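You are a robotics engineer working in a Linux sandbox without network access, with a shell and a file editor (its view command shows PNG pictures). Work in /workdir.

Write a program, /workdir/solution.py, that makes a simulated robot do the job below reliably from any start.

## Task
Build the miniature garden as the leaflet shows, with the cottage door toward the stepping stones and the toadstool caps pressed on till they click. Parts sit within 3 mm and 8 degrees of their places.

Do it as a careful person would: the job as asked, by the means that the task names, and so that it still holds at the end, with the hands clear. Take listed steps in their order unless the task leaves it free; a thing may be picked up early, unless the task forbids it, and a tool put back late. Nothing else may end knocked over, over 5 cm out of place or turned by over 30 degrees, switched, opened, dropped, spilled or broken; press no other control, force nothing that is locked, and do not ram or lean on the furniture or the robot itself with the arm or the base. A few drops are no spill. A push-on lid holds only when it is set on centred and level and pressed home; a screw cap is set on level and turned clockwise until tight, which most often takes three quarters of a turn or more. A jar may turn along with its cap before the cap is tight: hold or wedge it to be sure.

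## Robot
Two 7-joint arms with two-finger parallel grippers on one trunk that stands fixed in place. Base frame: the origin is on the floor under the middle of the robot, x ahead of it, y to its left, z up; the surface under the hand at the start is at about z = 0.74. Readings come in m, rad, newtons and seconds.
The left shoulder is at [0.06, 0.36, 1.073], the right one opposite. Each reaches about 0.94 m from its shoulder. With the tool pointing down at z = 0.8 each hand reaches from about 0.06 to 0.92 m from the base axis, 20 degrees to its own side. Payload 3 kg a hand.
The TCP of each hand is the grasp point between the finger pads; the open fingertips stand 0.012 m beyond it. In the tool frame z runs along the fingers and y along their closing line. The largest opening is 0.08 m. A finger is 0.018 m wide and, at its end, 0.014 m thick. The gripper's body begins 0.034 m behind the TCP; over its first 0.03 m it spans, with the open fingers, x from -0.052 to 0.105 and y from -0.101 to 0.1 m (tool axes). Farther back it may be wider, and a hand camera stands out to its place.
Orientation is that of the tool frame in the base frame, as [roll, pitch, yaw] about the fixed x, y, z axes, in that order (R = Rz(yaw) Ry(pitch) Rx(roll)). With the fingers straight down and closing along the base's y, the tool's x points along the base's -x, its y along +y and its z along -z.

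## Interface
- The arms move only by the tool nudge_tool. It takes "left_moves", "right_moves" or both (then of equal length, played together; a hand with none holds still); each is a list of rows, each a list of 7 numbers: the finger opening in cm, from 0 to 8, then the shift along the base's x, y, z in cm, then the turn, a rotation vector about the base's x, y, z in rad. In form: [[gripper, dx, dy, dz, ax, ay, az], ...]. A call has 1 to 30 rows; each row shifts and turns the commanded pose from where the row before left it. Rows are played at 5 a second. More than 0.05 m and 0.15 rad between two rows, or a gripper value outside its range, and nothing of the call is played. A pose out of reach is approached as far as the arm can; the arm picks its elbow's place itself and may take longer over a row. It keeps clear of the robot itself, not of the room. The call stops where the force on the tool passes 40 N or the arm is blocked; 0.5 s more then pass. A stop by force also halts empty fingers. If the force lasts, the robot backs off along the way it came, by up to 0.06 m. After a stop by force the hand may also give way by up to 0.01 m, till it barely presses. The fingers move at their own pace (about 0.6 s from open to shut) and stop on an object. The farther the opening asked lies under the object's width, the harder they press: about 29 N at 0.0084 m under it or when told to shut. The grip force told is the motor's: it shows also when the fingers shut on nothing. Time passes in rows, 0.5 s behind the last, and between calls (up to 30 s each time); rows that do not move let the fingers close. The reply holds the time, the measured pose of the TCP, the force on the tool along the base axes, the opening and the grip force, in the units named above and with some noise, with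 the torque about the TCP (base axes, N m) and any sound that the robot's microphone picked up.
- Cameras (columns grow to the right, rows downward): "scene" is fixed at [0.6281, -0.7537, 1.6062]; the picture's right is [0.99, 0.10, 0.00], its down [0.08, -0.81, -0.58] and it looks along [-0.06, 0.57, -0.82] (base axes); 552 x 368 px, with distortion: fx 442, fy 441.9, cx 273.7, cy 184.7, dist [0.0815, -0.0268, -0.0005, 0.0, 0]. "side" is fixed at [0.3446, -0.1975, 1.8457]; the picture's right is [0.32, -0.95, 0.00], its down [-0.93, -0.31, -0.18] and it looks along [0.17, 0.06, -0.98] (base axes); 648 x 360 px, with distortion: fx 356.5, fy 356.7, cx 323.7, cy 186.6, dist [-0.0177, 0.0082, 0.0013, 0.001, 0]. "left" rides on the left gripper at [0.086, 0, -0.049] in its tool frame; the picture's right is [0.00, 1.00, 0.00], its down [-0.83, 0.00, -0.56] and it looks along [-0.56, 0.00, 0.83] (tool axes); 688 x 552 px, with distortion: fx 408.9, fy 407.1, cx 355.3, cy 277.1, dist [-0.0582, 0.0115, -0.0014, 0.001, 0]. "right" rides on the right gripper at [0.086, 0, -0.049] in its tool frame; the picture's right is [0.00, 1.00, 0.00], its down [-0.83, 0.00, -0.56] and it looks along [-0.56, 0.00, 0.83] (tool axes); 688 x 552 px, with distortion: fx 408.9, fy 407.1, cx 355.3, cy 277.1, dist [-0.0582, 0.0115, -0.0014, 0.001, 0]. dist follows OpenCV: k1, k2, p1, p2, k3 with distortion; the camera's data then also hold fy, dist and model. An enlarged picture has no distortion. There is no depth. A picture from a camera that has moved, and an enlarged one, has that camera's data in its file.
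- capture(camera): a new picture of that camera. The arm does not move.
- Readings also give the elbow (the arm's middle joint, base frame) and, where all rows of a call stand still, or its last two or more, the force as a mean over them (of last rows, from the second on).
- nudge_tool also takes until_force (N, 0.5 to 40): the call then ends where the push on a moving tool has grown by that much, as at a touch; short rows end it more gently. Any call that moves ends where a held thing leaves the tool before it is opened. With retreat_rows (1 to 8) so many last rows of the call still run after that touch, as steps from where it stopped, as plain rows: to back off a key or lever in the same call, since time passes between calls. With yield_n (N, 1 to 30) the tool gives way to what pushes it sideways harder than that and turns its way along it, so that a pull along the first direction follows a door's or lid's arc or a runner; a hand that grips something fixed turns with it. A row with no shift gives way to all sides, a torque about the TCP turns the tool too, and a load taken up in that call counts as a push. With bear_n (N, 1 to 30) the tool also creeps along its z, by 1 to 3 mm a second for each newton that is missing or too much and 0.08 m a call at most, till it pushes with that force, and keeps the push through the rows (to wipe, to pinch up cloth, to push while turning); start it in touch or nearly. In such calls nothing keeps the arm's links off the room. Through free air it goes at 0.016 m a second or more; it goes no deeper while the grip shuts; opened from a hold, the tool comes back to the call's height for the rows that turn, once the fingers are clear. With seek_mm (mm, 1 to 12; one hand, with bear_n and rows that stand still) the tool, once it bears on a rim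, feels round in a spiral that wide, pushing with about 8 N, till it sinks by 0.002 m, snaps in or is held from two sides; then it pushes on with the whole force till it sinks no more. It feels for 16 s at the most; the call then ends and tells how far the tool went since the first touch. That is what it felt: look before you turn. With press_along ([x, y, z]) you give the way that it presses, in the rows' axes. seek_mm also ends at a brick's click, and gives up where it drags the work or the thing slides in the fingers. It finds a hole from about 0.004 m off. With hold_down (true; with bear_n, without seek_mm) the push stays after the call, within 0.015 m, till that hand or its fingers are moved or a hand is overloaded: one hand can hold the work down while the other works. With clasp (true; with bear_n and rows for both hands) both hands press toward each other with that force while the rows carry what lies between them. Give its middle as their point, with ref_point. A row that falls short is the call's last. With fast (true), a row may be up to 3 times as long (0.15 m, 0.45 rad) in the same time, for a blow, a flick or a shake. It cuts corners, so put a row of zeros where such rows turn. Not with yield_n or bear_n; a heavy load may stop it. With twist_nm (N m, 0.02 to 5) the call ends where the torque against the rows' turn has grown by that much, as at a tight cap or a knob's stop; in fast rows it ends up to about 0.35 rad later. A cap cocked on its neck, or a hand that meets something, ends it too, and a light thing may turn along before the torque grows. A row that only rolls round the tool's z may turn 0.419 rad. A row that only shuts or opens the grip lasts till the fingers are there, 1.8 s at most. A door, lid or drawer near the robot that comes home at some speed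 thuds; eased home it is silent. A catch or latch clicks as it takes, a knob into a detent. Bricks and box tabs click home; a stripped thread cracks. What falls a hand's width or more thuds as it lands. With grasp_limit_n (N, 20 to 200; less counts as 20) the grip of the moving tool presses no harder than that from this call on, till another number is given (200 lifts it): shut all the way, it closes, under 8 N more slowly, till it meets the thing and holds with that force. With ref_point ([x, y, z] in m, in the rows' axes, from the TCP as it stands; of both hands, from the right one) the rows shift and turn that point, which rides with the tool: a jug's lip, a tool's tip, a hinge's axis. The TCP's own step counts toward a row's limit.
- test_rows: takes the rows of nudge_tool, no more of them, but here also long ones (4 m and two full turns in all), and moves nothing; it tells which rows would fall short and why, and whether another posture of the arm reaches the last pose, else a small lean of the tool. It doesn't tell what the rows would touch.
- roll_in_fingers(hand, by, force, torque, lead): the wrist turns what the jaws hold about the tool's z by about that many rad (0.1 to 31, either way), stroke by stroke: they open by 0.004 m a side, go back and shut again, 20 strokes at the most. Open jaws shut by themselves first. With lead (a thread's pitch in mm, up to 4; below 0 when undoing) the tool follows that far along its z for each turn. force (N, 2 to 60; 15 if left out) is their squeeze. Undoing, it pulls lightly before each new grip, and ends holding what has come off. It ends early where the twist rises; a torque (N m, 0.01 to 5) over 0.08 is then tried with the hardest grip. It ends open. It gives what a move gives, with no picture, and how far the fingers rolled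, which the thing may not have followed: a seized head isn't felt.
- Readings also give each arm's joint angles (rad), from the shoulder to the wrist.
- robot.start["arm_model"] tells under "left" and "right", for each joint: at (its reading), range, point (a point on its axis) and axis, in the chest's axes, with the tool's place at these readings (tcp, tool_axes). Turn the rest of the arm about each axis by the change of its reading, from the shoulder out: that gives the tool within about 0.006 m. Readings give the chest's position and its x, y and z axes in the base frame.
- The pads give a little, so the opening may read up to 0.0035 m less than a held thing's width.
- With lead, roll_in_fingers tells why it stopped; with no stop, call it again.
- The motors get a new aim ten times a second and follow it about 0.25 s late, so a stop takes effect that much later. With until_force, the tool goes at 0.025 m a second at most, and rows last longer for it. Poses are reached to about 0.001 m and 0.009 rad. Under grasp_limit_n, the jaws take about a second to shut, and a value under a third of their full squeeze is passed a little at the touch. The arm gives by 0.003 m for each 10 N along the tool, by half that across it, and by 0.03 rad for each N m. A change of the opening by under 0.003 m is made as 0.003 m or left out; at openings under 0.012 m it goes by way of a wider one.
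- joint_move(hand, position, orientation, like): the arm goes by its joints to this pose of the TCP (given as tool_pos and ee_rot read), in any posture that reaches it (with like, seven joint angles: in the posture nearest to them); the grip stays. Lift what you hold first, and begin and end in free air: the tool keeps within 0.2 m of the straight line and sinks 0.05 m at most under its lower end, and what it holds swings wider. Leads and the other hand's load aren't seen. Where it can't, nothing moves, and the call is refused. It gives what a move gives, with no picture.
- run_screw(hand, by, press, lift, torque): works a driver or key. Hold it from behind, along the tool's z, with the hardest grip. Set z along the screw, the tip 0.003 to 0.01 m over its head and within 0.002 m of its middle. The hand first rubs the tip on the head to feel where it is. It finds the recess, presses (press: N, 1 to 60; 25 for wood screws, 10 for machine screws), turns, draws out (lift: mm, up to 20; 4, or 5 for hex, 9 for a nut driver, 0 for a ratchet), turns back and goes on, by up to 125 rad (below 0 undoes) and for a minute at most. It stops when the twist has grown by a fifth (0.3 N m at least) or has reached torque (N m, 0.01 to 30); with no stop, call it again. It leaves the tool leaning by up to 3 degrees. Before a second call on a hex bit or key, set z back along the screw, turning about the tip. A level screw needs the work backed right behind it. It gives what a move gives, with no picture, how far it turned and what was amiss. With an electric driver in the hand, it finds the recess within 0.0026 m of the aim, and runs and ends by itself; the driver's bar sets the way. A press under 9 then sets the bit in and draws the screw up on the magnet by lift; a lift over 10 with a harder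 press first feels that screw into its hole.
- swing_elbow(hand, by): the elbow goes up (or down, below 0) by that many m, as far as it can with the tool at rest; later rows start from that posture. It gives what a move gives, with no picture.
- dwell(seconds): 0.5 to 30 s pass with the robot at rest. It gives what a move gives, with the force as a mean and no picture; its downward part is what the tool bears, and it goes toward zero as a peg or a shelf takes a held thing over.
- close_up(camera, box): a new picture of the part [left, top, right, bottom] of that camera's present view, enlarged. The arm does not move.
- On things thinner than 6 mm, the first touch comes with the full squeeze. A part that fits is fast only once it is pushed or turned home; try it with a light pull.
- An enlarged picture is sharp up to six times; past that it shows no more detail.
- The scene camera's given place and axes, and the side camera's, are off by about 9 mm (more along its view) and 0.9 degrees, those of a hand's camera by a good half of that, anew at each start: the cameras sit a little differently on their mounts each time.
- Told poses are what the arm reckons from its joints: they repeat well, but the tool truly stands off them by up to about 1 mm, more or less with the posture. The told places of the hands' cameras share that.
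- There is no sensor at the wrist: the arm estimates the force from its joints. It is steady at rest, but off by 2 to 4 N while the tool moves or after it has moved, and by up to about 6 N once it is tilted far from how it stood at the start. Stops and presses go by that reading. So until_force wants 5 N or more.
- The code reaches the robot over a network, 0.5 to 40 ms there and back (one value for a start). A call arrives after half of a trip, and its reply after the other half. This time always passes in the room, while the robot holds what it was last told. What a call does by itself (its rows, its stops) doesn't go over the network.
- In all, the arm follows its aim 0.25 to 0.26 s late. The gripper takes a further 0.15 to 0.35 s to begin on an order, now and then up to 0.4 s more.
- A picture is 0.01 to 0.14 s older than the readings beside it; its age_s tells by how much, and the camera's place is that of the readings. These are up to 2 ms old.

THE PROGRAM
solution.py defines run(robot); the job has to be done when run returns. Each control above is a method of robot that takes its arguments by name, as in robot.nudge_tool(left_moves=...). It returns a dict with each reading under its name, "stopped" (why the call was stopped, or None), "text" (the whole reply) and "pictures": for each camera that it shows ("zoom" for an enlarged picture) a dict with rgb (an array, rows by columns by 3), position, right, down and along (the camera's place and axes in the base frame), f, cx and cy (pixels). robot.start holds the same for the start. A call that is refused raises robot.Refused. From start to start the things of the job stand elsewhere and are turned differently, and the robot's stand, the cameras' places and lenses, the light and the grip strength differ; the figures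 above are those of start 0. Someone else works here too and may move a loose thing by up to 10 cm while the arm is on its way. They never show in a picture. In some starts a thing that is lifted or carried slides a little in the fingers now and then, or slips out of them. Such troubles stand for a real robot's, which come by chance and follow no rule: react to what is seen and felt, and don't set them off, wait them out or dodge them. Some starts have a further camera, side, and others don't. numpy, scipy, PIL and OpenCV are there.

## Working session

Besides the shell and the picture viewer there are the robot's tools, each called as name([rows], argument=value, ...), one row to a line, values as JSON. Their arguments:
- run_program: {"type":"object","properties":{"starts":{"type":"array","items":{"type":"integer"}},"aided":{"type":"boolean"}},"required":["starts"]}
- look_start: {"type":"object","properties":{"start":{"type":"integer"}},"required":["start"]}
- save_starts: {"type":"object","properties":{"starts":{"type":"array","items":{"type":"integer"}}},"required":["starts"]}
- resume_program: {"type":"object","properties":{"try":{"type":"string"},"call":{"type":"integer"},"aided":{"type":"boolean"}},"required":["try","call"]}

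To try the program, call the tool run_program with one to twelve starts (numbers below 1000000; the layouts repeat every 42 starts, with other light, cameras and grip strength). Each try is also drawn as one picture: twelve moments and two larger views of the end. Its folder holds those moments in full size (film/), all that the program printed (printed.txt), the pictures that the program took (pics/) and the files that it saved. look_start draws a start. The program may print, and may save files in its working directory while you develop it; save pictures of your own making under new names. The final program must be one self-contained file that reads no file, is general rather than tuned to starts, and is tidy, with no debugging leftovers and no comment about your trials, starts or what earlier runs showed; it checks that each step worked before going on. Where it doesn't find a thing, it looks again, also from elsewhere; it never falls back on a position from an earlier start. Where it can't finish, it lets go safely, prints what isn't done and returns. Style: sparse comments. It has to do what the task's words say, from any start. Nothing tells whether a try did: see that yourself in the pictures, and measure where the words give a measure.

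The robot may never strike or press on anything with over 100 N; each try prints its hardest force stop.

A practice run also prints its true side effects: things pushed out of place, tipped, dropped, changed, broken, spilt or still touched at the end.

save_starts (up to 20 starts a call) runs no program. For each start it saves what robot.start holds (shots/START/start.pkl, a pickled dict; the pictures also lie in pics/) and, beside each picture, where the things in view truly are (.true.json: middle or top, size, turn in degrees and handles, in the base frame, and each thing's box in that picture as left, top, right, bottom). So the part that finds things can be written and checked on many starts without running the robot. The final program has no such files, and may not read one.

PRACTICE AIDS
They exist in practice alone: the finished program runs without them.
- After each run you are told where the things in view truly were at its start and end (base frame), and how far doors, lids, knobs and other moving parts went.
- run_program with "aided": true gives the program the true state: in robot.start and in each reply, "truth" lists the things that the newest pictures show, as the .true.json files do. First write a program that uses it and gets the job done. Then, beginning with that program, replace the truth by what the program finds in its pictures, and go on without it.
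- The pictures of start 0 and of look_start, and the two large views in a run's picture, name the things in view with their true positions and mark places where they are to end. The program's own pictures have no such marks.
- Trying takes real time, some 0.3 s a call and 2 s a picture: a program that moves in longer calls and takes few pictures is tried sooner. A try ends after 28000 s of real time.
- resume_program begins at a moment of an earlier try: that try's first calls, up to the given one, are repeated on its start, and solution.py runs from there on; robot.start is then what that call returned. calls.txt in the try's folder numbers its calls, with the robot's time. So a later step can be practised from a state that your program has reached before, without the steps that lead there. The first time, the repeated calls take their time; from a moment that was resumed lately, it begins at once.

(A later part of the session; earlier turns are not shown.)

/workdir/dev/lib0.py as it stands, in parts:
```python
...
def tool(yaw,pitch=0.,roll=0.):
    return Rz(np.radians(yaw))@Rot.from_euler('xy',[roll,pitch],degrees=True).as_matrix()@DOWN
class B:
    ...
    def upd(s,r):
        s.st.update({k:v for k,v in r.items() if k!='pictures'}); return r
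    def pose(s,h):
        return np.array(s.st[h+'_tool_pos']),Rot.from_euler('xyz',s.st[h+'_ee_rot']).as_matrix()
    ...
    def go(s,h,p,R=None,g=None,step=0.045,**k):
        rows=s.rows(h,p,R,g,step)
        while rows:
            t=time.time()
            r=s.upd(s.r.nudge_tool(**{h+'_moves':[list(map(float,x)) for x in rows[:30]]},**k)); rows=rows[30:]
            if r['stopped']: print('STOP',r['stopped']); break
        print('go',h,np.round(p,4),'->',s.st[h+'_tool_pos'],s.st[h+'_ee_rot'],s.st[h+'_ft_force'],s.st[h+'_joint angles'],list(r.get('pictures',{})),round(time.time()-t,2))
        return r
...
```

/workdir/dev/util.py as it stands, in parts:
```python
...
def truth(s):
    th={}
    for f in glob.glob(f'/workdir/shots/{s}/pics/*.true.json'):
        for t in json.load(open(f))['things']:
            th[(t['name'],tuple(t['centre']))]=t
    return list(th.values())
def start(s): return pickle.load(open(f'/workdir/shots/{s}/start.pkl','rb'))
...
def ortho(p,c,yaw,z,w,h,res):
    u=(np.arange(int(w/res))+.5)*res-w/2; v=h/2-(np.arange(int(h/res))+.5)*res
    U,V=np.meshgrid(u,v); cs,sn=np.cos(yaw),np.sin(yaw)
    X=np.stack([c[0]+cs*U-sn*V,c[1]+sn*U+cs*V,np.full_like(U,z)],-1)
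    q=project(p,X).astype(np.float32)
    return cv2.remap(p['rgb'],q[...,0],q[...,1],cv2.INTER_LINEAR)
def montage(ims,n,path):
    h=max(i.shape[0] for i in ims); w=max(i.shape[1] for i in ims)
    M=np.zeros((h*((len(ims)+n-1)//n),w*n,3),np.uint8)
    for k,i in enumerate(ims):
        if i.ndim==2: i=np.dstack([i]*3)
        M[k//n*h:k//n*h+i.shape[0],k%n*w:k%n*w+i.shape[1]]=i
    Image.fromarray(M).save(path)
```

run_program(starts=[0])

```text
start 0: the program ran to its end; ended at 162 s after 106 calls; force stops 0; side effects: none; picture: runs/006_start0/film.png
truly, at the start (base frame, m): garden base middle [0.564, -0.077, 0.752], turned -172.0 degrees; cottage middle [0.629, 0.252, 0.766], turned -146.0 degrees; footbridge middle [0.746, -0.201, 0.758], turned 96.0 degrees; picket fence middle [0.909, -0.34, 0.758], turned 165.0 degrees; picket fence middle [0.765, -0.311, 0.758], turned -11.0 degrees; fir trunk middle [0.574, 0.054, 0.774], turned -117.0 degrees; toadstool stem middle [0.396, -0.145, 0.757], turned -74.0 degrees; toadstool stem middle [0.58, -0.369, 0.757], turned -89.0 degrees; lamp post middle [0.674, 0.113, 0.773], turned -114.0 degrees; cottage roof middle [0.576, 0.155, 0.755], turned 115.0 degrees; chimney middle [0.383, -0.009, 0.759], turned 2.0 degrees; lower fir tier middle [0.819, 0.229, 0.752], turned -128.0 degrees; fir top middle [0.746, 0.041, 0.761], turned 179.0 degrees; toadstool cap middle [0.685, -0.36, 0.749], turned -10.0 degrees; toadstool cap middle [0.678, -0.465, 0.749], turned 117.0 degrees; plant cup middle [0.635, 0.402, 0.773], turned -90.0 degrees
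truly, at the end (base frame, m): garden base middle [0.564, -0.077, 0.752], turned -172.0 degrees; cottage middle [0.629, 0.252, 0.766], turned -146.0 degrees; footbridge middle [0.746, -0.201, 0.758], turned 96.0 degrees; picket fence middle [0.909, -0.34, 0.758], turned 165.0 degrees; picket fence middle [0.765, -0.311, 0.758], turned -11.0 degrees; fir trunk middle [0.574, 0.054, 0.774], turned -117.0 degrees; toadstool stem middle [0.396, -0.145, 0.757], turned -74.0 degrees; toadstool stem middle [0.58, -0.369, 0.757], turned -89.0 degrees; lamp post middle [0.674, 0.113, 0.773], turned -114.0 degrees; cottage roof middle [0.576, 0.155, 0.755], turned 115.0 degrees; chimney middle [0.383, -0.009, 0.759], turned 2.0 degrees; lower fir tier middle [0.819, 0.229, 0.752], turned -128.0 degrees; fir top middle [0.746, 0.041, 0.761], turned 179.0 degrees; toadstool cap middle [0.685, -0.36, 0.749], turned -10.0 degrees; toadstool cap middle [0.678, -0.465, 0.749], turned 117.0 degrees; spout middle [0.56, 0.395, 0.754], turned -90.0 degrees
-6] d13[ -0.0  -0.3  -0.8 | -2  -4  -6]
0 [ -0.1   0.1   0.5 |  1   4   3] [ -0.2   0.1  -0.5 |  3  -5   4] [ -0.0  -0.2  -0.3 |  3  -5  -5] [  0.2  -0.5   0.3 | -0   5   3] d3[  0.4  -0.8   0.8 | -0   5   3] d13[ -0.0  -0.5   0.4 | -0   5   3]
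1 [  0.0  -0.3  -0.1 | -0   2  -5] [ -0.5  -0.2  -0.7 |  1   1   1] [  0.1   0.1   0.2 |  4  -7   3] [ -0.2  -0.5   0.1 | -6   1  -9] d3[ -0.3  -0.3   0.2 | -6   1  -9] d13[ -0.5   0.1  -0.1 | -5   2  -9]
2 [ -0.4  -0.8   0.4 | -2  -0   3] [  0.6   0.4  -0.2 |  2   6   0] [ -0.6  -0.1  -0.5 |  0  -2   3] [  0.8   0.2   0.0 | -0   2  -1] d3[ -0.0  -0.3   0.0 | -0   2  -1] d13[  0.2   0.7   0.0 | -0   2  -1]
0 [  0.1   0.1  -0.3 | -2   4   6] [  0.0   0.1   0.5 | -3  -3  -0] [ -0.1   0.2  -0.5 | -3  -3  -0] [ -0.1  -0.4   0.0 |  5   7  -1] d3[  0.1  -0.4  -0.3 |  5   7  -1] d13[ -0.2  -0.4  -0.2 |  5   7  -0]
1 [  0.2  -0.2   0.2 | -1  -7  -8] [ -0.6   0.3  -0.3 | -1   2  -0] [  0.8  -1.1   0.6 | -0   2  -0] [ -1.1   0.7  -1.1 |  0  -2  -0] d3[ -1.0   0.8  -0.1 |  0  -2  -0] d13[ -0.9   0.4  -0.3 |  2  -3  -0]
2 [  0.0  -0.4  -0.3 |  2   0  -5] [ -0.5  -0.1   0.2 |  2   0   2] [  0.0   0.6  -0.3 | -4  -5   1] [ -0.4  -0.6   0.1 |  0   3  -1] d3[ -0.4  -0.3   0.0 |  0   3  -1] d13[ -0.3  -0.6   0.0 |  0   3  -1]
0 [  0.7  -0.8   0.9 |  0   2   6] [ -0.7   0.2  -0.5 |  0   2  -1] [  0.5   0.1   0.2 |  0   2  -1] [ -0.3   0.0  -0.7 |  0   2  -1] d3[ -0.6   0.2  -0.8 |  0   2  -1] d13[ -0.4  -0.1  -0.6 |  0   2  -2]
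1 [ -0.2   0.0   0.4 |  4   4   3] [ -1.0   0.3  -0.5 | -5  -4  -5] [ -0.0  -0.3   0.3 |  4   4  -1] [  0.6  -0.3  -0.2 | -0  -2   5] d3[  0.5  -0.1  -0.5 | -0  -2   5] d13[  0.2   0.1  -0.4 | -0  -2   5]
2 [ -0.4   0.6   0.5 | -4   1  -1] [  0.6  -0.2   0.1 |  0  -1  -2] [ -0.1  -0.5  -0.5 |  0  -1  -2] [  0.3  -0.1  -0.3 |  4   5   4] d3[  0.1  -0.1   0.3 |  2   6   4] d13[ -0.4   0.6   0.4 |  4   5   4]
0 [  0.2   0.3   0.1 |  2  -4   0] [  0.2   0.2  -0.3 | -1   6   1] [ -0.1  -0.4  -0.3 |  2  -4   0] [ -0.4   0.7   0.5 | -0  -4   0] d3[ -0.4   0.4   0.1 |  2  -4   0] d13[ -0.4   0.4   0.8 |  2  -4   0]
1 [ -0.3  -0.3   0.5 | -1   6  -1] [  0.1  -0.1   0.0 | -1  -2  -3] [  0.2  -0.2  -0.4 | -1  -2  -3] [ -0.8   0.5   0.4 | -1   2  -1] d3[ -0.8   0.7   0.6 | -1   2  -1] d13[ -0.8   0.3   0.3 | -0   2  -1]
2 [  0.8  -0.0   0.7 |  1  -1  -8] [ -0.2  -0.1  -0.2 | -5  -6  -2] [  0.5  -0.9  -0.6 |  0   4   3] [  0.0   0.7   0.2 | -3  -2  -4] d3[ -1.0   0.3   0.3 | -3  -2  -4] d13[ -0.9   0.5   0.5 | -3  -2  -5]
```

```bash
cd /workdir; d=$(ls -d runs/* | tail -1); sort $d/printed.txt | cut -c1-220
```

```text
0 [  0.1   0.1  -0.3 | -2   4   6] [  0.0   0.1   0.5 | -3  -3  -0] [ -0.1   0.2  -0.5 | -3  -3  -0] [ -0.1  -0.4   0.0 |  5   7  -1] d3[  0.1  -0.4  -0.3 |  5   7  -1] d13[ -0.2  -0.4  -0.2 |  5   7  -0]
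0 [  0.2   0.3   0.1 |  2  -4   0] [  0.2   0.2  -0.3 | -1   6   1] [ -0.1  -0.4  -0.3 |  2  -4   0] [ -0.4   0.7   0.5 | -0  -4   0] d3[ -0.4   0.4   0.1 |  2  -4   0] d13[ -0.4   0.4   0.8 |  2  -4   0]
0 [  0.2  -0.4   0.0 |  2   3  -1] [ -0.8   0.2   0.1 | -6  -7  -1] [  0.4   0.0   0.0 |  2   3  -1] [ -0.7   0.2   0.0 |  2   3  -1] d3[ -0.2   0.2  -0.3 |  2   3  -1] d13[ -0.1  -0.1   0.1 |  2   3  -1]
0 [  0.7  -0.8   0.9 |  0   2   6] [ -0.7   0.2  -0.5 |  0   2  -1] [  0.5   0.1   0.2 |  0   2  -1] [ -0.3   0.0  -0.7 |  0   2  -1] d3[ -0.6   0.2  -0.8 |  0   2  -1] d13[ -0.4  -0.1  -0.6 |  0   2  -2]
0 [ -0.1   0.1   0.5 |  1   4   3] [ -0.2   0.1  -0.5 |  3  -5   4] [ -0.0  -0.2  -0.3 |  3  -5  -5] [  0.2  -0.5   0.3 | -0   5   3] d3[  0.4  -0.8   0.8 | -0   5   3] d13[ -0.0  -0.5   0.4 | -0   5   3]
1 [  0.0  -0.3  -0.1 | -0   2  -5] [ -0.5  -0.2  -0.7 |  1   1   1] [  0.1   0.1   0.2 |  4  -7   3] [ -0.2  -0.5   0.1 | -6   1  -9] d3[ -0.3  -0.3   0.2 | -6   1  -9] d13[ -0.5   0.1  -0.1 | -5   2  -9]
1 [  0.2  -0.2   0.2 | -1  -7  -8] [ -0.6   0.3  -0.3 | -1   2  -0] [  0.8  -1.1   0.6 | -0   2  -0] [ -1.1   0.7  -1.1 |  0  -2  -0] d3[ -1.0   0.8  -0.1 |  0  -2  -0] d13[ -0.9   0.4  -0.3 |  2  -3  -0]
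1 [ -0.2   0.0   0.4 |  4   4   3] [ -1.0   0.3  -0.5 | -5  -4  -5] [ -0.0  -0.3   0.3 |  4   4  -1] [  0.6  -0.3  -0.2 | -0  -2   5] d3[  0.5  -0.1  -0.5 | -0  -2   5] d13[  0.2   0.1  -0.4 | -0  -2   5]
1 [ -0.2  -0.9  -1.1 |  3  -1   1] [ -0.5   0.3   0.7 |  1  -1   1] [  1.1  -0.7  -0.2 | -3   4  -3] [ -1.5  -0.1  -0.2 | -4  -4  -3] d3[ -0.7   0.3   0.0 | -3  -5  -3] d13[ -0.4   0.5   0.3 | -3  -5  -3]
1 [ -0.3  -0.3   0.5 | -1   6  -1] [  0.1  -0.1   0.0 | -1  -2  -3] [  0.2  -0.2  -0.4 | -1  -2  -3] [ -0.8   0.5   0.4 | -1   2  -1] d3[ -0.8   0.7   0.6 | -1   2  -1] d13[ -0.8   0.3   0.3 | -0   2  -1]
2 [  0.0  -0.4  -0.3 |  2   0  -5] [ -0.5  -0.1   0.2 |  2   0   2] [  0.0   0.6  -0.3 | -4  -5   1] [ -0.4  -0.6   0.1 |  0   3  -1] d3[ -0.4  -0.3   0.0 |  0   3  -1] d13[ -0.3  -0.6   0.0 |  0   3  -1]
2 [  0.4   0.2  -0.7 | -0   3   3] [ -0.1   0.7   1.2 | -2  -5   3] [  0.2  -0.6  -0.3 | -0   2   1] [ -0.2   0.5  -0.6 | -2  -4  -6] d3[ -0.3   0.1   0.1 | -2  -4  -6] d13[ -0.0  -0.3  -0.8 | -2  -4  -6]
2 [  0.8  -0.0   0.7 |  1  -1  -8] [ -0.2  -0.1  -0.2 | -5  -6  -2] [  0.5  -0.9  -0.6 |  0   4   3] [  0.0   0.7   0.2 | -3  -2  -4] d3[ -1.0   0.3   0.3 | -3  -2  -4] d13[ -0.9   0.5   0.5 | -3  -2  -5]
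2 [ -0.4   0.6   0.5 | -4   1  -1] [  0.6  -0.2   0.1 |  0  -1  -2] [ -0.1  -0.5  -0.5 |  0  -1  -2] [  0.3  -0.1  -0.3 |  4   5   4] d3[  0.1  -0.1   0.3 |  2   6   4] d13[ -0.4   0.6   0.4 |  4   5   4]
2 [ -0.4  -0.8   0.4 | -2  -0   3] [  0.6   0.4  -0.2 |  2   6   0] [ -0.6  -0.1  -0.5 |  0  -2   3] [  0.8   0.2   0.0 | -0   2  -1] d3[ -0.0  -0.3   0.0 | -0   2  -1] d13[  0.2   0.7   0.0 | -0   2  -1]
go left [0.45 0.4  1.08] -> [0.4499, 0.3999, 1.0798] [-3.138, 0.003, -3.142] [0.4, -0.9, -0.6] [0.058, -0.494, -0.148, 2.539, -0.075, 1.091, -0.04] [] 1.55
```

```bash
cd /workdir; cat dev/lib0.py > solution.py; cat >> solution.py <<'EOF'
def run(robot):
    b=B(robot); rng=np.random.default_rng(0); h='right'
    b.go('left',[0.45,0.4,1.08],tool(0))
    aim=list(b.pose(h))
    def err():
        p0,R0=b.pose(h); return np.r_[(aim[0]-p0)*1000,Rot.from_matrix(aim[1]@R0.T).as_rotvec()*1000]
    def f(e): return '[%4.1f %4.1f %4.1f|%2.0f %2.0f %2.0f]'%tuple(e)
    def rows(rs,**k):
        for x in rs:
            aim[0]=aim[0]+np.array(x[:3])/100; aim[1]=Rot.from_rotvec(x[3:]).as_matrix()@aim[1]
        r=b.upd(robot.nudge_tool(right_moves=[[8,*map(float,x)] for x in rs],**k))
        if r['stopped']: print(r['stopped'])
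        return err()
    def to(p,R):
        d=np.r_[(p-aim[0])*100,Rot.from_matrix(R@aim[1].T).as_rotvec()]
        n=int(max(np.linalg.norm(d[:3])/4.5,np.linalg.norm(d[3:])/.14))+1
        return rows([d/n]*n)
    E=[]; z=np.array([0,0,1.,0,0,0])
    for i in range(14):
        p=np.array([rng.uniform(.42,.74),rng.uniform(-.25,.08),.90]); R=tool(rng.uniform(-70,120),rng.uniform(-15,10))
        e=[to(p,R),rows([0*z]*8),rows([-z]*2),rows([-z*.1]*8),rows([-z*.05]*8,until_force=6),rows([-z*.02]*15)]
        w=[np.r_[np.cos(t*1.0)*.2,np.sin(t*1.0)*.2,np.sin(t*1.3)*.2,np.sin(t*1.0)*.012,np.cos(t*1.0)*.012,np.cos(t*1.3)*.012]*(1-t/20) for t in range(21)]
        e.append(rows(list(np.diff([0*z]+w,axis=0))))
        e.append(rows([-z*.1]*3))
        print(*map(f,e)); E.append(e)
    np.set_printoptions(precision=2,suppress=True)
    print(np.mean(E,0)); print(np.std(E,0))
EOF
```

```text
(no output)
```

run_program(starts=[0])

```text
start 0: the program ran to its end; ended at 271 s after 113 calls; force stops 0; side effects: none; picture: runs/007_start0/film.png
truly, at the start (base frame, m): garden base middle [0.564, -0.077, 0.752], turned -172.0 degrees; cottage middle [0.629, 0.252, 0.766], turned -146.0 degrees; footbridge middle [0.746, -0.201, 0.758], turned 96.0 degrees; picket fence middle [0.909, -0.34, 0.758], turned 165.0 degrees; picket fence middle [0.765, -0.311, 0.758], turned -11.0 degrees; fir trunk middle [0.574, 0.054, 0.774], turned -117.0 degrees; toadstool stem middle [0.396, -0.145, 0.757], turned -74.0 degrees; toadstool stem middle [0.58, -0.369, 0.757], turned -89.0 degrees; lamp post middle [0.674, 0.113, 0.773], turned -114.0 degrees; cottage roof middle [0.576, 0.155, 0.755], turned 115.0 degrees; chimney middle [0.383, -0.009,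 0.759], turned 2.0 degrees; lower fir tier middle [0.819, 0.229, 0.752], turned -128.0 degrees; fir top middle [0.746, 0.041, 0.761], turned 179.0 degrees; toadstool cap middle [0.685, -0.36, 0.749], turned -10.0 degrees; toadstool cap middle [0.678, -0.465, 0.749], turned 117.0 degrees; plant cup middle [0.635, 0.402, 0.773], turned -90.0 degrees
truly, at the end (base frame, m): garden base middle [0.564, -0.077, 0.752], turned -172.0 degrees; cottage middle [0.629, 0.252, 0.766], turned -146.0 degrees; footbridge middle [0.746, -0.201, 0.758], turned 96.0 degrees; picket fence middle [0.909, -0.34, 0.758], turned 165.0 degrees; picket fence middle [0.765, -0.311, 0.758], turned -11.0 degrees; fir trunk middle [0.574, 0.054, 0.774], turned -117.0 degrees; toadstool stem middle [0.396, -0.145, 0.757], turned -74.0 degrees; toadstool stem middle [0.58, -0.369, 0.757], turned -89.0 degrees; lamp post middle [0.674, 0.113, 0.773], turned -114.0 degrees; cottage roof middle [0.576, 0.155, 0.755], turned 115.0 degrees; chimney middle [0.383, -0.009, 0.759], turned 2.0 degrees; lower fir tier middle [0.819, 0.229, 0.752], turned -128.0 degrees; fir top middle [0.746, 0.041, 0.761], turned 179.0 degrees; toadstool cap middle [0.685, -0.36, 0.749], turned -10.0 degrees; toadstool cap middle [0.678, -0.465, 0.749], turned 117.0 degrees; leaflet middle [0.914, -0.08, 0.873], turned -90.0 degrees
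0.3  1.6 -0.5| 2 -1 -2] [ 0.1  1.5 -1.2| 2 -1 -2]
[ 0.5  1.5 -0.2|-3  6 -2] [ 0.2  1.0 -0.6| 1  4  1] [ 0.8  1.6 -1.1| 1  4  0] [ 0.3  1.7 -0.9| 1  4  2] [ 0.7  1.8 -0.8|-0  2  3] [ 0.6  1.7 -0.9| 1  4  2] [ 0.8  1.6 -0.9| 1  1 -3] [ 1.0  1.4 -1.5| 1  1 -1]
[ 0.1  1.2  0.2| 5 -3 -2] [ 0.5  1.1 -0.1| 4 -2  0] [ 0.6  1.2 -0.2| 4 -2  0] [ 0.3  1.2 -1.0| 3 -2  0] [ 0.5  1.4 -0.5| 4 -2  0] [ 0.5  1.4 -0.4| 4 -2  0] [ 0.5  1.5 -0.3| 2 -3 -1] [ 0.5  1.5 -0.6| 2 -3 -1]
[ 0.3  2.0 -0.2|-2 -3  3] [ 0.5  1.8 -0.3|-3 -2 -2] [ 1.1  1.8 -0.2|-1 -1 -1] [ 1.0  2.0 -0.3|-2 -0 -1] [ 0.9  2.1 -0.1|-2 -0 -1] [ 1.2  2.0  0.0|-3 -2 -2] [ 0.8  1.9 -0.4|-3 -2 -3] [ 0.5  2.0 -0.8|-3 -2 -3]
[ 0.6  2.1 -0.1|-3  1  4] [ 0.4  2.1  0.0|-1 -1  2] [ 0.6  2.0 -0.8|-2  1  1] [ 0.8  2.2 -0.9|-1 -1  1] [ 0.5  2.0 -1.2|-2 -0  2] [ 0.7  2.0 -1.0|-1 -2  2] [ 0.9  2.4 -0.9| 0 -3 -5] [ 0.9  2.3 -0.5|-2 -4 -5]
[ 1.5  2.1 -0.7|-1 -4 -7] [ 1.4  2.4 -0.5|-1 -4 -4] [ 0.7  2.3 -1.0|-1 -4 -4] [ 1.3  2.2 -0.8|-1 -4 -2] [ 1.1  1.9 -0.9|-1 -4 -2] [ 1.0  2.0 -0.9|-1 -4 -4] [ 1.2  3.2 -1.4|-2  3 -1] [ 1.4  3.2 -0.6|-2  3 -1]
[ 1.1  2.9 -0.7|-5 -4 -0] [ 1.3  2.9 -0.6|-6 -5 -2] [ 1.6  2.4 -0.6|-6 -5 -2] [ 1.4  2.6 -1.3|-6 -5 -2] [ 1.5  2.8 -1.1|-6 -5 -2] [ 1.5  2.6 -1.0|-6 -5 -2] [ 1.7  3.1 -1.3|-4 -1 -4] [ 2.0  3.0 -0.8|-4 -1 -6]
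[ 1.9  3.2 -0.5| 2  0 -3] [ 1.8  3.2 -0.6|-0  1 -8] [ 2.0  2.8 -1.4|-0  1 -8] [ 1.8  3.2 -0.9|-0  1 -6] [ 1.8  3.4 -0.4| 1  1 -8] [ 2.0  3.3 -0.2| 1  1 -8] [ 2.1  3.4 -0.3|-6  5 -3] [ 2.0  3.6 -1.2|-6  5 -3]
[ 0.9  4.2 -0.3| 3 -0 -6] [ 1.1  3.8 -0.7| 4 -2 -2] [ 2.3  3.8 -0.4| 2 -4 -3] [ 1.7  4.4 -0.3| 2 -2 -2] [ 1.6  4.4 -1.3| 2 -2 -2] [ 1.7  4.4 -1.5| 4 -2 -2] [ 1.5  4.5 -1.2| 2 -2 -4] [ 1.5  4.4 -1.4| 2 -2 -4]
[ 0.9  4.4 -1.9|-2 -4 -3] [ 1.2  3.9 -1.7| 1 -2 -4] [ 1.0  4.0 -1.7| 1 -2 -4] [ 0.9  4.0 -1.4| 1 -2 -4] [ 1.0  3.8 -1.2| 1 -2 -4] [ 0.9  4.0 -1.1| 1 -2 -4] [ 1.3  4.7 -1.6|-5  3 -8] [ 1.1  4.6 -1.9|-5  3 -8]
[[ 0.8   1.84 -0.35  0.01 -1.31 -1.47]
 [ 0.82  1.77 -0.41  0.17 -1.33 -1.55]
 [ 1.05  1.66 -0.69 -0.   -1.25 -2.01]
 [ 0.85  1.87 -0.73  0.04 -1.23 -1.38]
 [ 0.85  1.82 -0.67 -0.08 -1.26 -1.47]
 [ 0.91  1.82 -0.66  0.29 -1.43 -1.62]
 [ 0.9   2.21 -0.74 -1.68  0.08 -2.95]
 [ 0.92  2.12 -0.9  -1.68 -0.02 -2.95]]
[[0.49 1.43 0.56 3.33 2.95 3.21]
 [0.47 1.26 0.49 3.1  2.66 2.66]
 [0.57 1.32 0.5  3.   2.9  2.47]
 [0.58 1.33 0.38 3.08 2.62 2.15]
 [0.54 1.38 0.4  3.05 2.42 2.57]
 [0.58 1.36 0.41 3.09 2.63 2.66]
 [0.56 1.34 0.45 2.58 2.74 2.17]
 [0.6  1.39 0.47 2.52 2.83 2.35]]
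```

```bash
cd /workdir; d=$(ls -d runs/* | tail -1); cat $d/printed.txt | cut -c1-250 | head -12
```

```text
go left [0.45 0.4  1.08] -> [0.4511, 0.399, 1.08] [3.142, 0.0, -3.141] [-0.2, 0.9, -1.1] [0.058, -0.489, -0.145, 2.532, -0.077, 1.094, -0.035] [] 2.36
[ 0.5 -0.2 -0.1| 3  1  3] [ 0.2  0.0  0.1| 3  3  0] [ 0.1  0.3 -0.3| 3  3  0] [ 0.0  0.1 -0.5| 3  3  0] [ 0.1 -0.1 -0.1| 3  3  0] [ 0.0  0.1 -0.1| 3  3  0] [ 0.0  0.3 -0.5|-4  4 -1] [ 0.1  0.5 -0.9|-4  4 -1]
[ 1.2 -0.5  0.4| 4 -3 -3] [ 0.9  0.3  0.1| 4 -2  1] [ 1.3 -0.5 -0.6| 4 -2  1] [ 1.0 -0.1 -0.8| 4 -2  1] [ 1.0 -0.4 -0.7| 4 -2  1] [ 1.1 -0.3 -0.6| 4 -2  1] [ 0.5  0.4 -0.4|-3  1 -4] [ 0.8  0.3 -0.1|-1 -1 -4]
[ 0.9  0.6  0.0|-1 -1 -4] [ 1.0  0.3 -0.2|-2 -3  1] [ 1.1  0.3 -0.1|-4 -4 -1] [ 0.8  0.2  0.0|-4 -3 -1] [ 0.6  0.4 -0.4|-4 -3 -1] [ 0.7  0.5 -0.6|-2 -3 -1] [ 0.6  1.0 -0.2|-1 -3  2] [ 0.4  0.5 -0.6|-1 -3  2]
[ 0.8  0.5  0.1|-5 -5 -2] [ 0.7  0.7  0.2|-4 -4 -3] [ 0.8 -0.1 -0.1|-4 -4 -3] [ 0.9  1.0 -0.7|-4 -4 -3] [ 1.0  0.5 -0.4|-4 -4 -3] [ 1.1  0.3 -0.5|-4 -4 -3] [ 0.4  1.3 -0.4|-3 -1 -3] [ 0.6  0.9 -0.5|-3  0 -2]
[ 0.1  1.8 -0.9| 4  1  1] [ 0.4  1.3 -0.9| 2  1 -2] [ 0.7  1.3 -1.2| 2  2 -4] [-0.3  1.5 -0.4| 4  1 -2] [-0.3  1.5 -0.3| 2  1 -2] [-0.2  1.5 -0.4| 2  1 -2] [ 0.3  1.6 -0.5| 2 -1 -2] [ 0.1  1.5 -1.2| 2 -1 -2]
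[ 0.5  1.5 -0.2|-3  6 -2] [ 0.2  1.0 -0.6| 1  4  1] [ 0.8  1.6 -1.1| 1  4  0] [ 0.3  1.7 -0.9| 1  4  2] [ 0.7  1.8 -0.8|-0  2  3] [ 0.6  1.7 -0.9| 1  4  2] [ 0.8  1.6 -0.9| 1  1 -3] [ 1.0  1.4 -1.5| 1  1 -1]
[ 0.1  1.2  0.2| 5 -3 -2] [ 0.5  1.1 -0.1| 4 -2  0] [ 0.6  1.2 -0.2| 4 -2  0] [ 0.3  1.2 -1.0| 3 -2  0] [ 0.5  1.4 -0.5| 4 -2  0] [ 0.5  1.4 -0.4| 4 -2  0] [ 0.5  1.5 -0.3| 2 -3 -1] [ 0.5  1.5 -0.6| 2 -3 -1]
[ 0.3  2.0 -0.2|-2 -3  3] [ 0.5  1.8 -0.3|-3 -2 -2] [ 1.1  1.8 -0.2|-1 -1 -1] [ 1.0  2.0 -0.3|-2 -0 -1] [ 0.9  2.1 -0.1|-2 -0 -1] [ 1.2  2.0  0.0|-3 -2 -2] [ 0.8  1.9 -0.4|-3 -2 -3] [ 0.5  2.0 -0.8|-3 -2 -3]
[ 0.6  2.1 -0.1|-3  1  4] [ 0.4  2.1  0.0|-1 -1  2] [ 0.6  2.0 -0.8|-2  1  1] [ 0.8  2.2 -0.9|-1 -1  1] [ 0.5  2.0 -1.2|-2 -0  2] [ 0.7  2.0 -1.0|-1 -2  2] [ 0.9  2.4 -0.9| 0 -3 -5] [ 0.9  2.3 -0.5|-2 -4 -5]
[ 1.5  2.1 -0.7|-1 -4 -7] [ 1.4  2.4 -0.5|-1 -4 -4] [ 0.7  2.3 -1.0|-1 -4 -4] [ 1.3  2.2 -0.8|-1 -4 -2] [ 1.1  1.9 -0.9|-1 -4 -2] [ 1.0  2.0 -0.9|-1 -4 -4] [ 1.2  3.2 -1.4|-2  3 -1] [ 1.4  3.2 -0.6|-2  3 -1]
[ 1.1  2.9 -0.7|-5 -4 -0] [ 1.3  2.9 -0.6|-6 -5 -2] [ 1.6  2.4 -0.6|-6 -5 -2] [ 1.4  2.6 -1.3|-6 -5 -2] [ 1.5  2.8 -1.1|-6 -5 -2] [ 1.5  2.6 -1.0|-6 -5 -2] [ 1.7  3.1 -1.3|-4 -1 -4] [ 2.0  3.0 -0.8|-4 -1 -6]
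```

```bash
cd /workdir/dev; python3 - <<'EOF'
from util import *
for s in range(20):
    th=truth(s)
    o=[t for t in th if t['name'] in('plant cup','spout')][0]
    c=np.array(o['centre'][:2])
    off=c-([0.56,0.395] if o['name']=='spout' else [0.635,0.402])
    out=[]
    for t in th:
        if t is o or t['name']=='garden base': continue
        x,y=t['centre'][:2]
        r=min(np.hypot(x-.06,y-.36),np.hypot(x-.06,y+.36))
        lx,ly0,ly1=0.817+off[0],-0.291+off[1],0.129+off[1]
        d=np.hypot(max(lx-x,0),max(ly0-y,y-ly1,0))
        if r>0.76 or d<0.09: out.append('%s(%.0f,%.0f,%d) r%.0f d%.0f'%(t['name'].split()[-1],x*1000,y*1000,t['yaw'],r*1000,d*1000))
    P=np.array([t['centre'][:2] for t in th if t['name']!='garden base']); D=np.linalg.norm(P[:,None]-P,axis=2)+np.eye(len(P))
    print(s,off.round(3),'mind %.0f'%(D.min()*1000),*out,sep=' | ')
ims=[]
for s in range(20):
    d=start(s); o=[t for t in truth(s) if t['name'] in('plant cup','spout')][0]
    ims.append(ortho(d['pictures']['side'],[.7,0.05],-np.pi/2,0.74,1.4,.9,.0036))
montage(ims,5,'/tmp/m.png')
EOF
```

```text
0 | [0. 0.] | mind 94 | footbridge(746,-201,96) r704 d71 | fence(909,-340,165) r849 d49 | fence(765,-311,-11) r707 d56 | tier(819,229,-128) r770 d100 | top(746,41,179) r757 d71
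1 | [ 0.   -0.05] | mind 77 | footbridge(763,-392,104) r704 d74 | stem(950,-371,-146) r890 d30
2 | [ 0.   -0.05] | mind 59
3 | [ 0.05 -0.05] | mind 59 | trunk(818,-78,-65) r809 d49 | stem(844,-501,-23) r797 d162 | post(807,142,-121) r778 d87 | chimney(762,22,-51) r779 d105
4 | [ 0.  -0.1] | mind 91 | fence(798,-477,101) r747 d88 | trunk(761,-76,-112) r756 d56 | stem(743,-165,98) r710 d74 | stem(748,-306,78) r690 d69
5 | [0.05 0.  ] | mind 63 | post(797,165,-113) r762 d79
6 | [0. 0.] | mind 59 | fence(817,-502,87) r770 d211 | post(744,60,-92) r747 d73 | chimney(755,155,103) r725 d67 | cap(905,-319,-91) r846 d28
7 | [0.05 0.05] | mind 62 | cottage(938,273,167) r882 d94 | stem(928,-299,161) r870 d58 | stem(829,-380,-138) r769 d144
8 | [0.   0.05] | mind 57 | post(767,213,-75) r722 d60 | top(732,87,89) r725 d85 | cap(751,-57,30) r755 d66
9 | [0. 0.] | mind 65 | top(764,123,-107) r743 d53 | cap(861,-339,-130) r801 d48
10 | [0.05 0.05] | mind 63 | stem(804,-244,-6) r753 d63 | post(839,200,-87) r795 d35 | top(823,-12,119) r839 d44
11 | [0. 0.] | mind 55 | cap(842,-428,-149) r785 d137
12 | [0.1 0.1] | mind 70 | cottage(936,355,-135) r876 d126 | footbridge(834,-277,72) r778 d120 | fence(947,-318,170) r888 d127 | trunk(835,179,-119) r796 d82 | post(824,294,-127) r767 d113
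13 | [0.   0.05] | mind 39 | stem(766,-88,152) r757 d51 | cap(760,-5,177) r785 d57
14 | [0.  0.1] | mind 36 | stem(810,-274,-29) r755 d83 | top(739,-78,-46) r735 d78
15 | [0.  0.1] | mind 102 | footbridge(871,-247,35) r819 d56 | fence(751,22,-179) r769 d66 | roof(856,348,66) r796 d119 | cap(746,-164,49) r713 d71
16 | [0.05 0.05] | mind 50 | footbridge(785,-259,1) r732 d84 | roof(780,54,126) r782 d87 | cap(810,-40,-79) r815 d57
17 | [0.   0.05] | mind 62 | trunk(728,37,-76) r742 d89 | stem(778,-177,109) r741 d39 | stem(798,-284,48) r742 d47 | roof(837,246,-30) r785 d67
18 | [0.05 0.  ] | mind 40 | footbridge(804,-159,96) r771 d63 | cap(784,-263,-6) r730 d83
19 | [0.05 0.05] | mind 50 | fence(895,-392,13) r836 d151 | trunk(801,150,-110) r770 d66 | stem(812,-165,-175) r777 d55 | post(839,118,-89) r816 d28 | roof(785,-16,-93) r802 d82 | top(784,101,94) r769 d83
```

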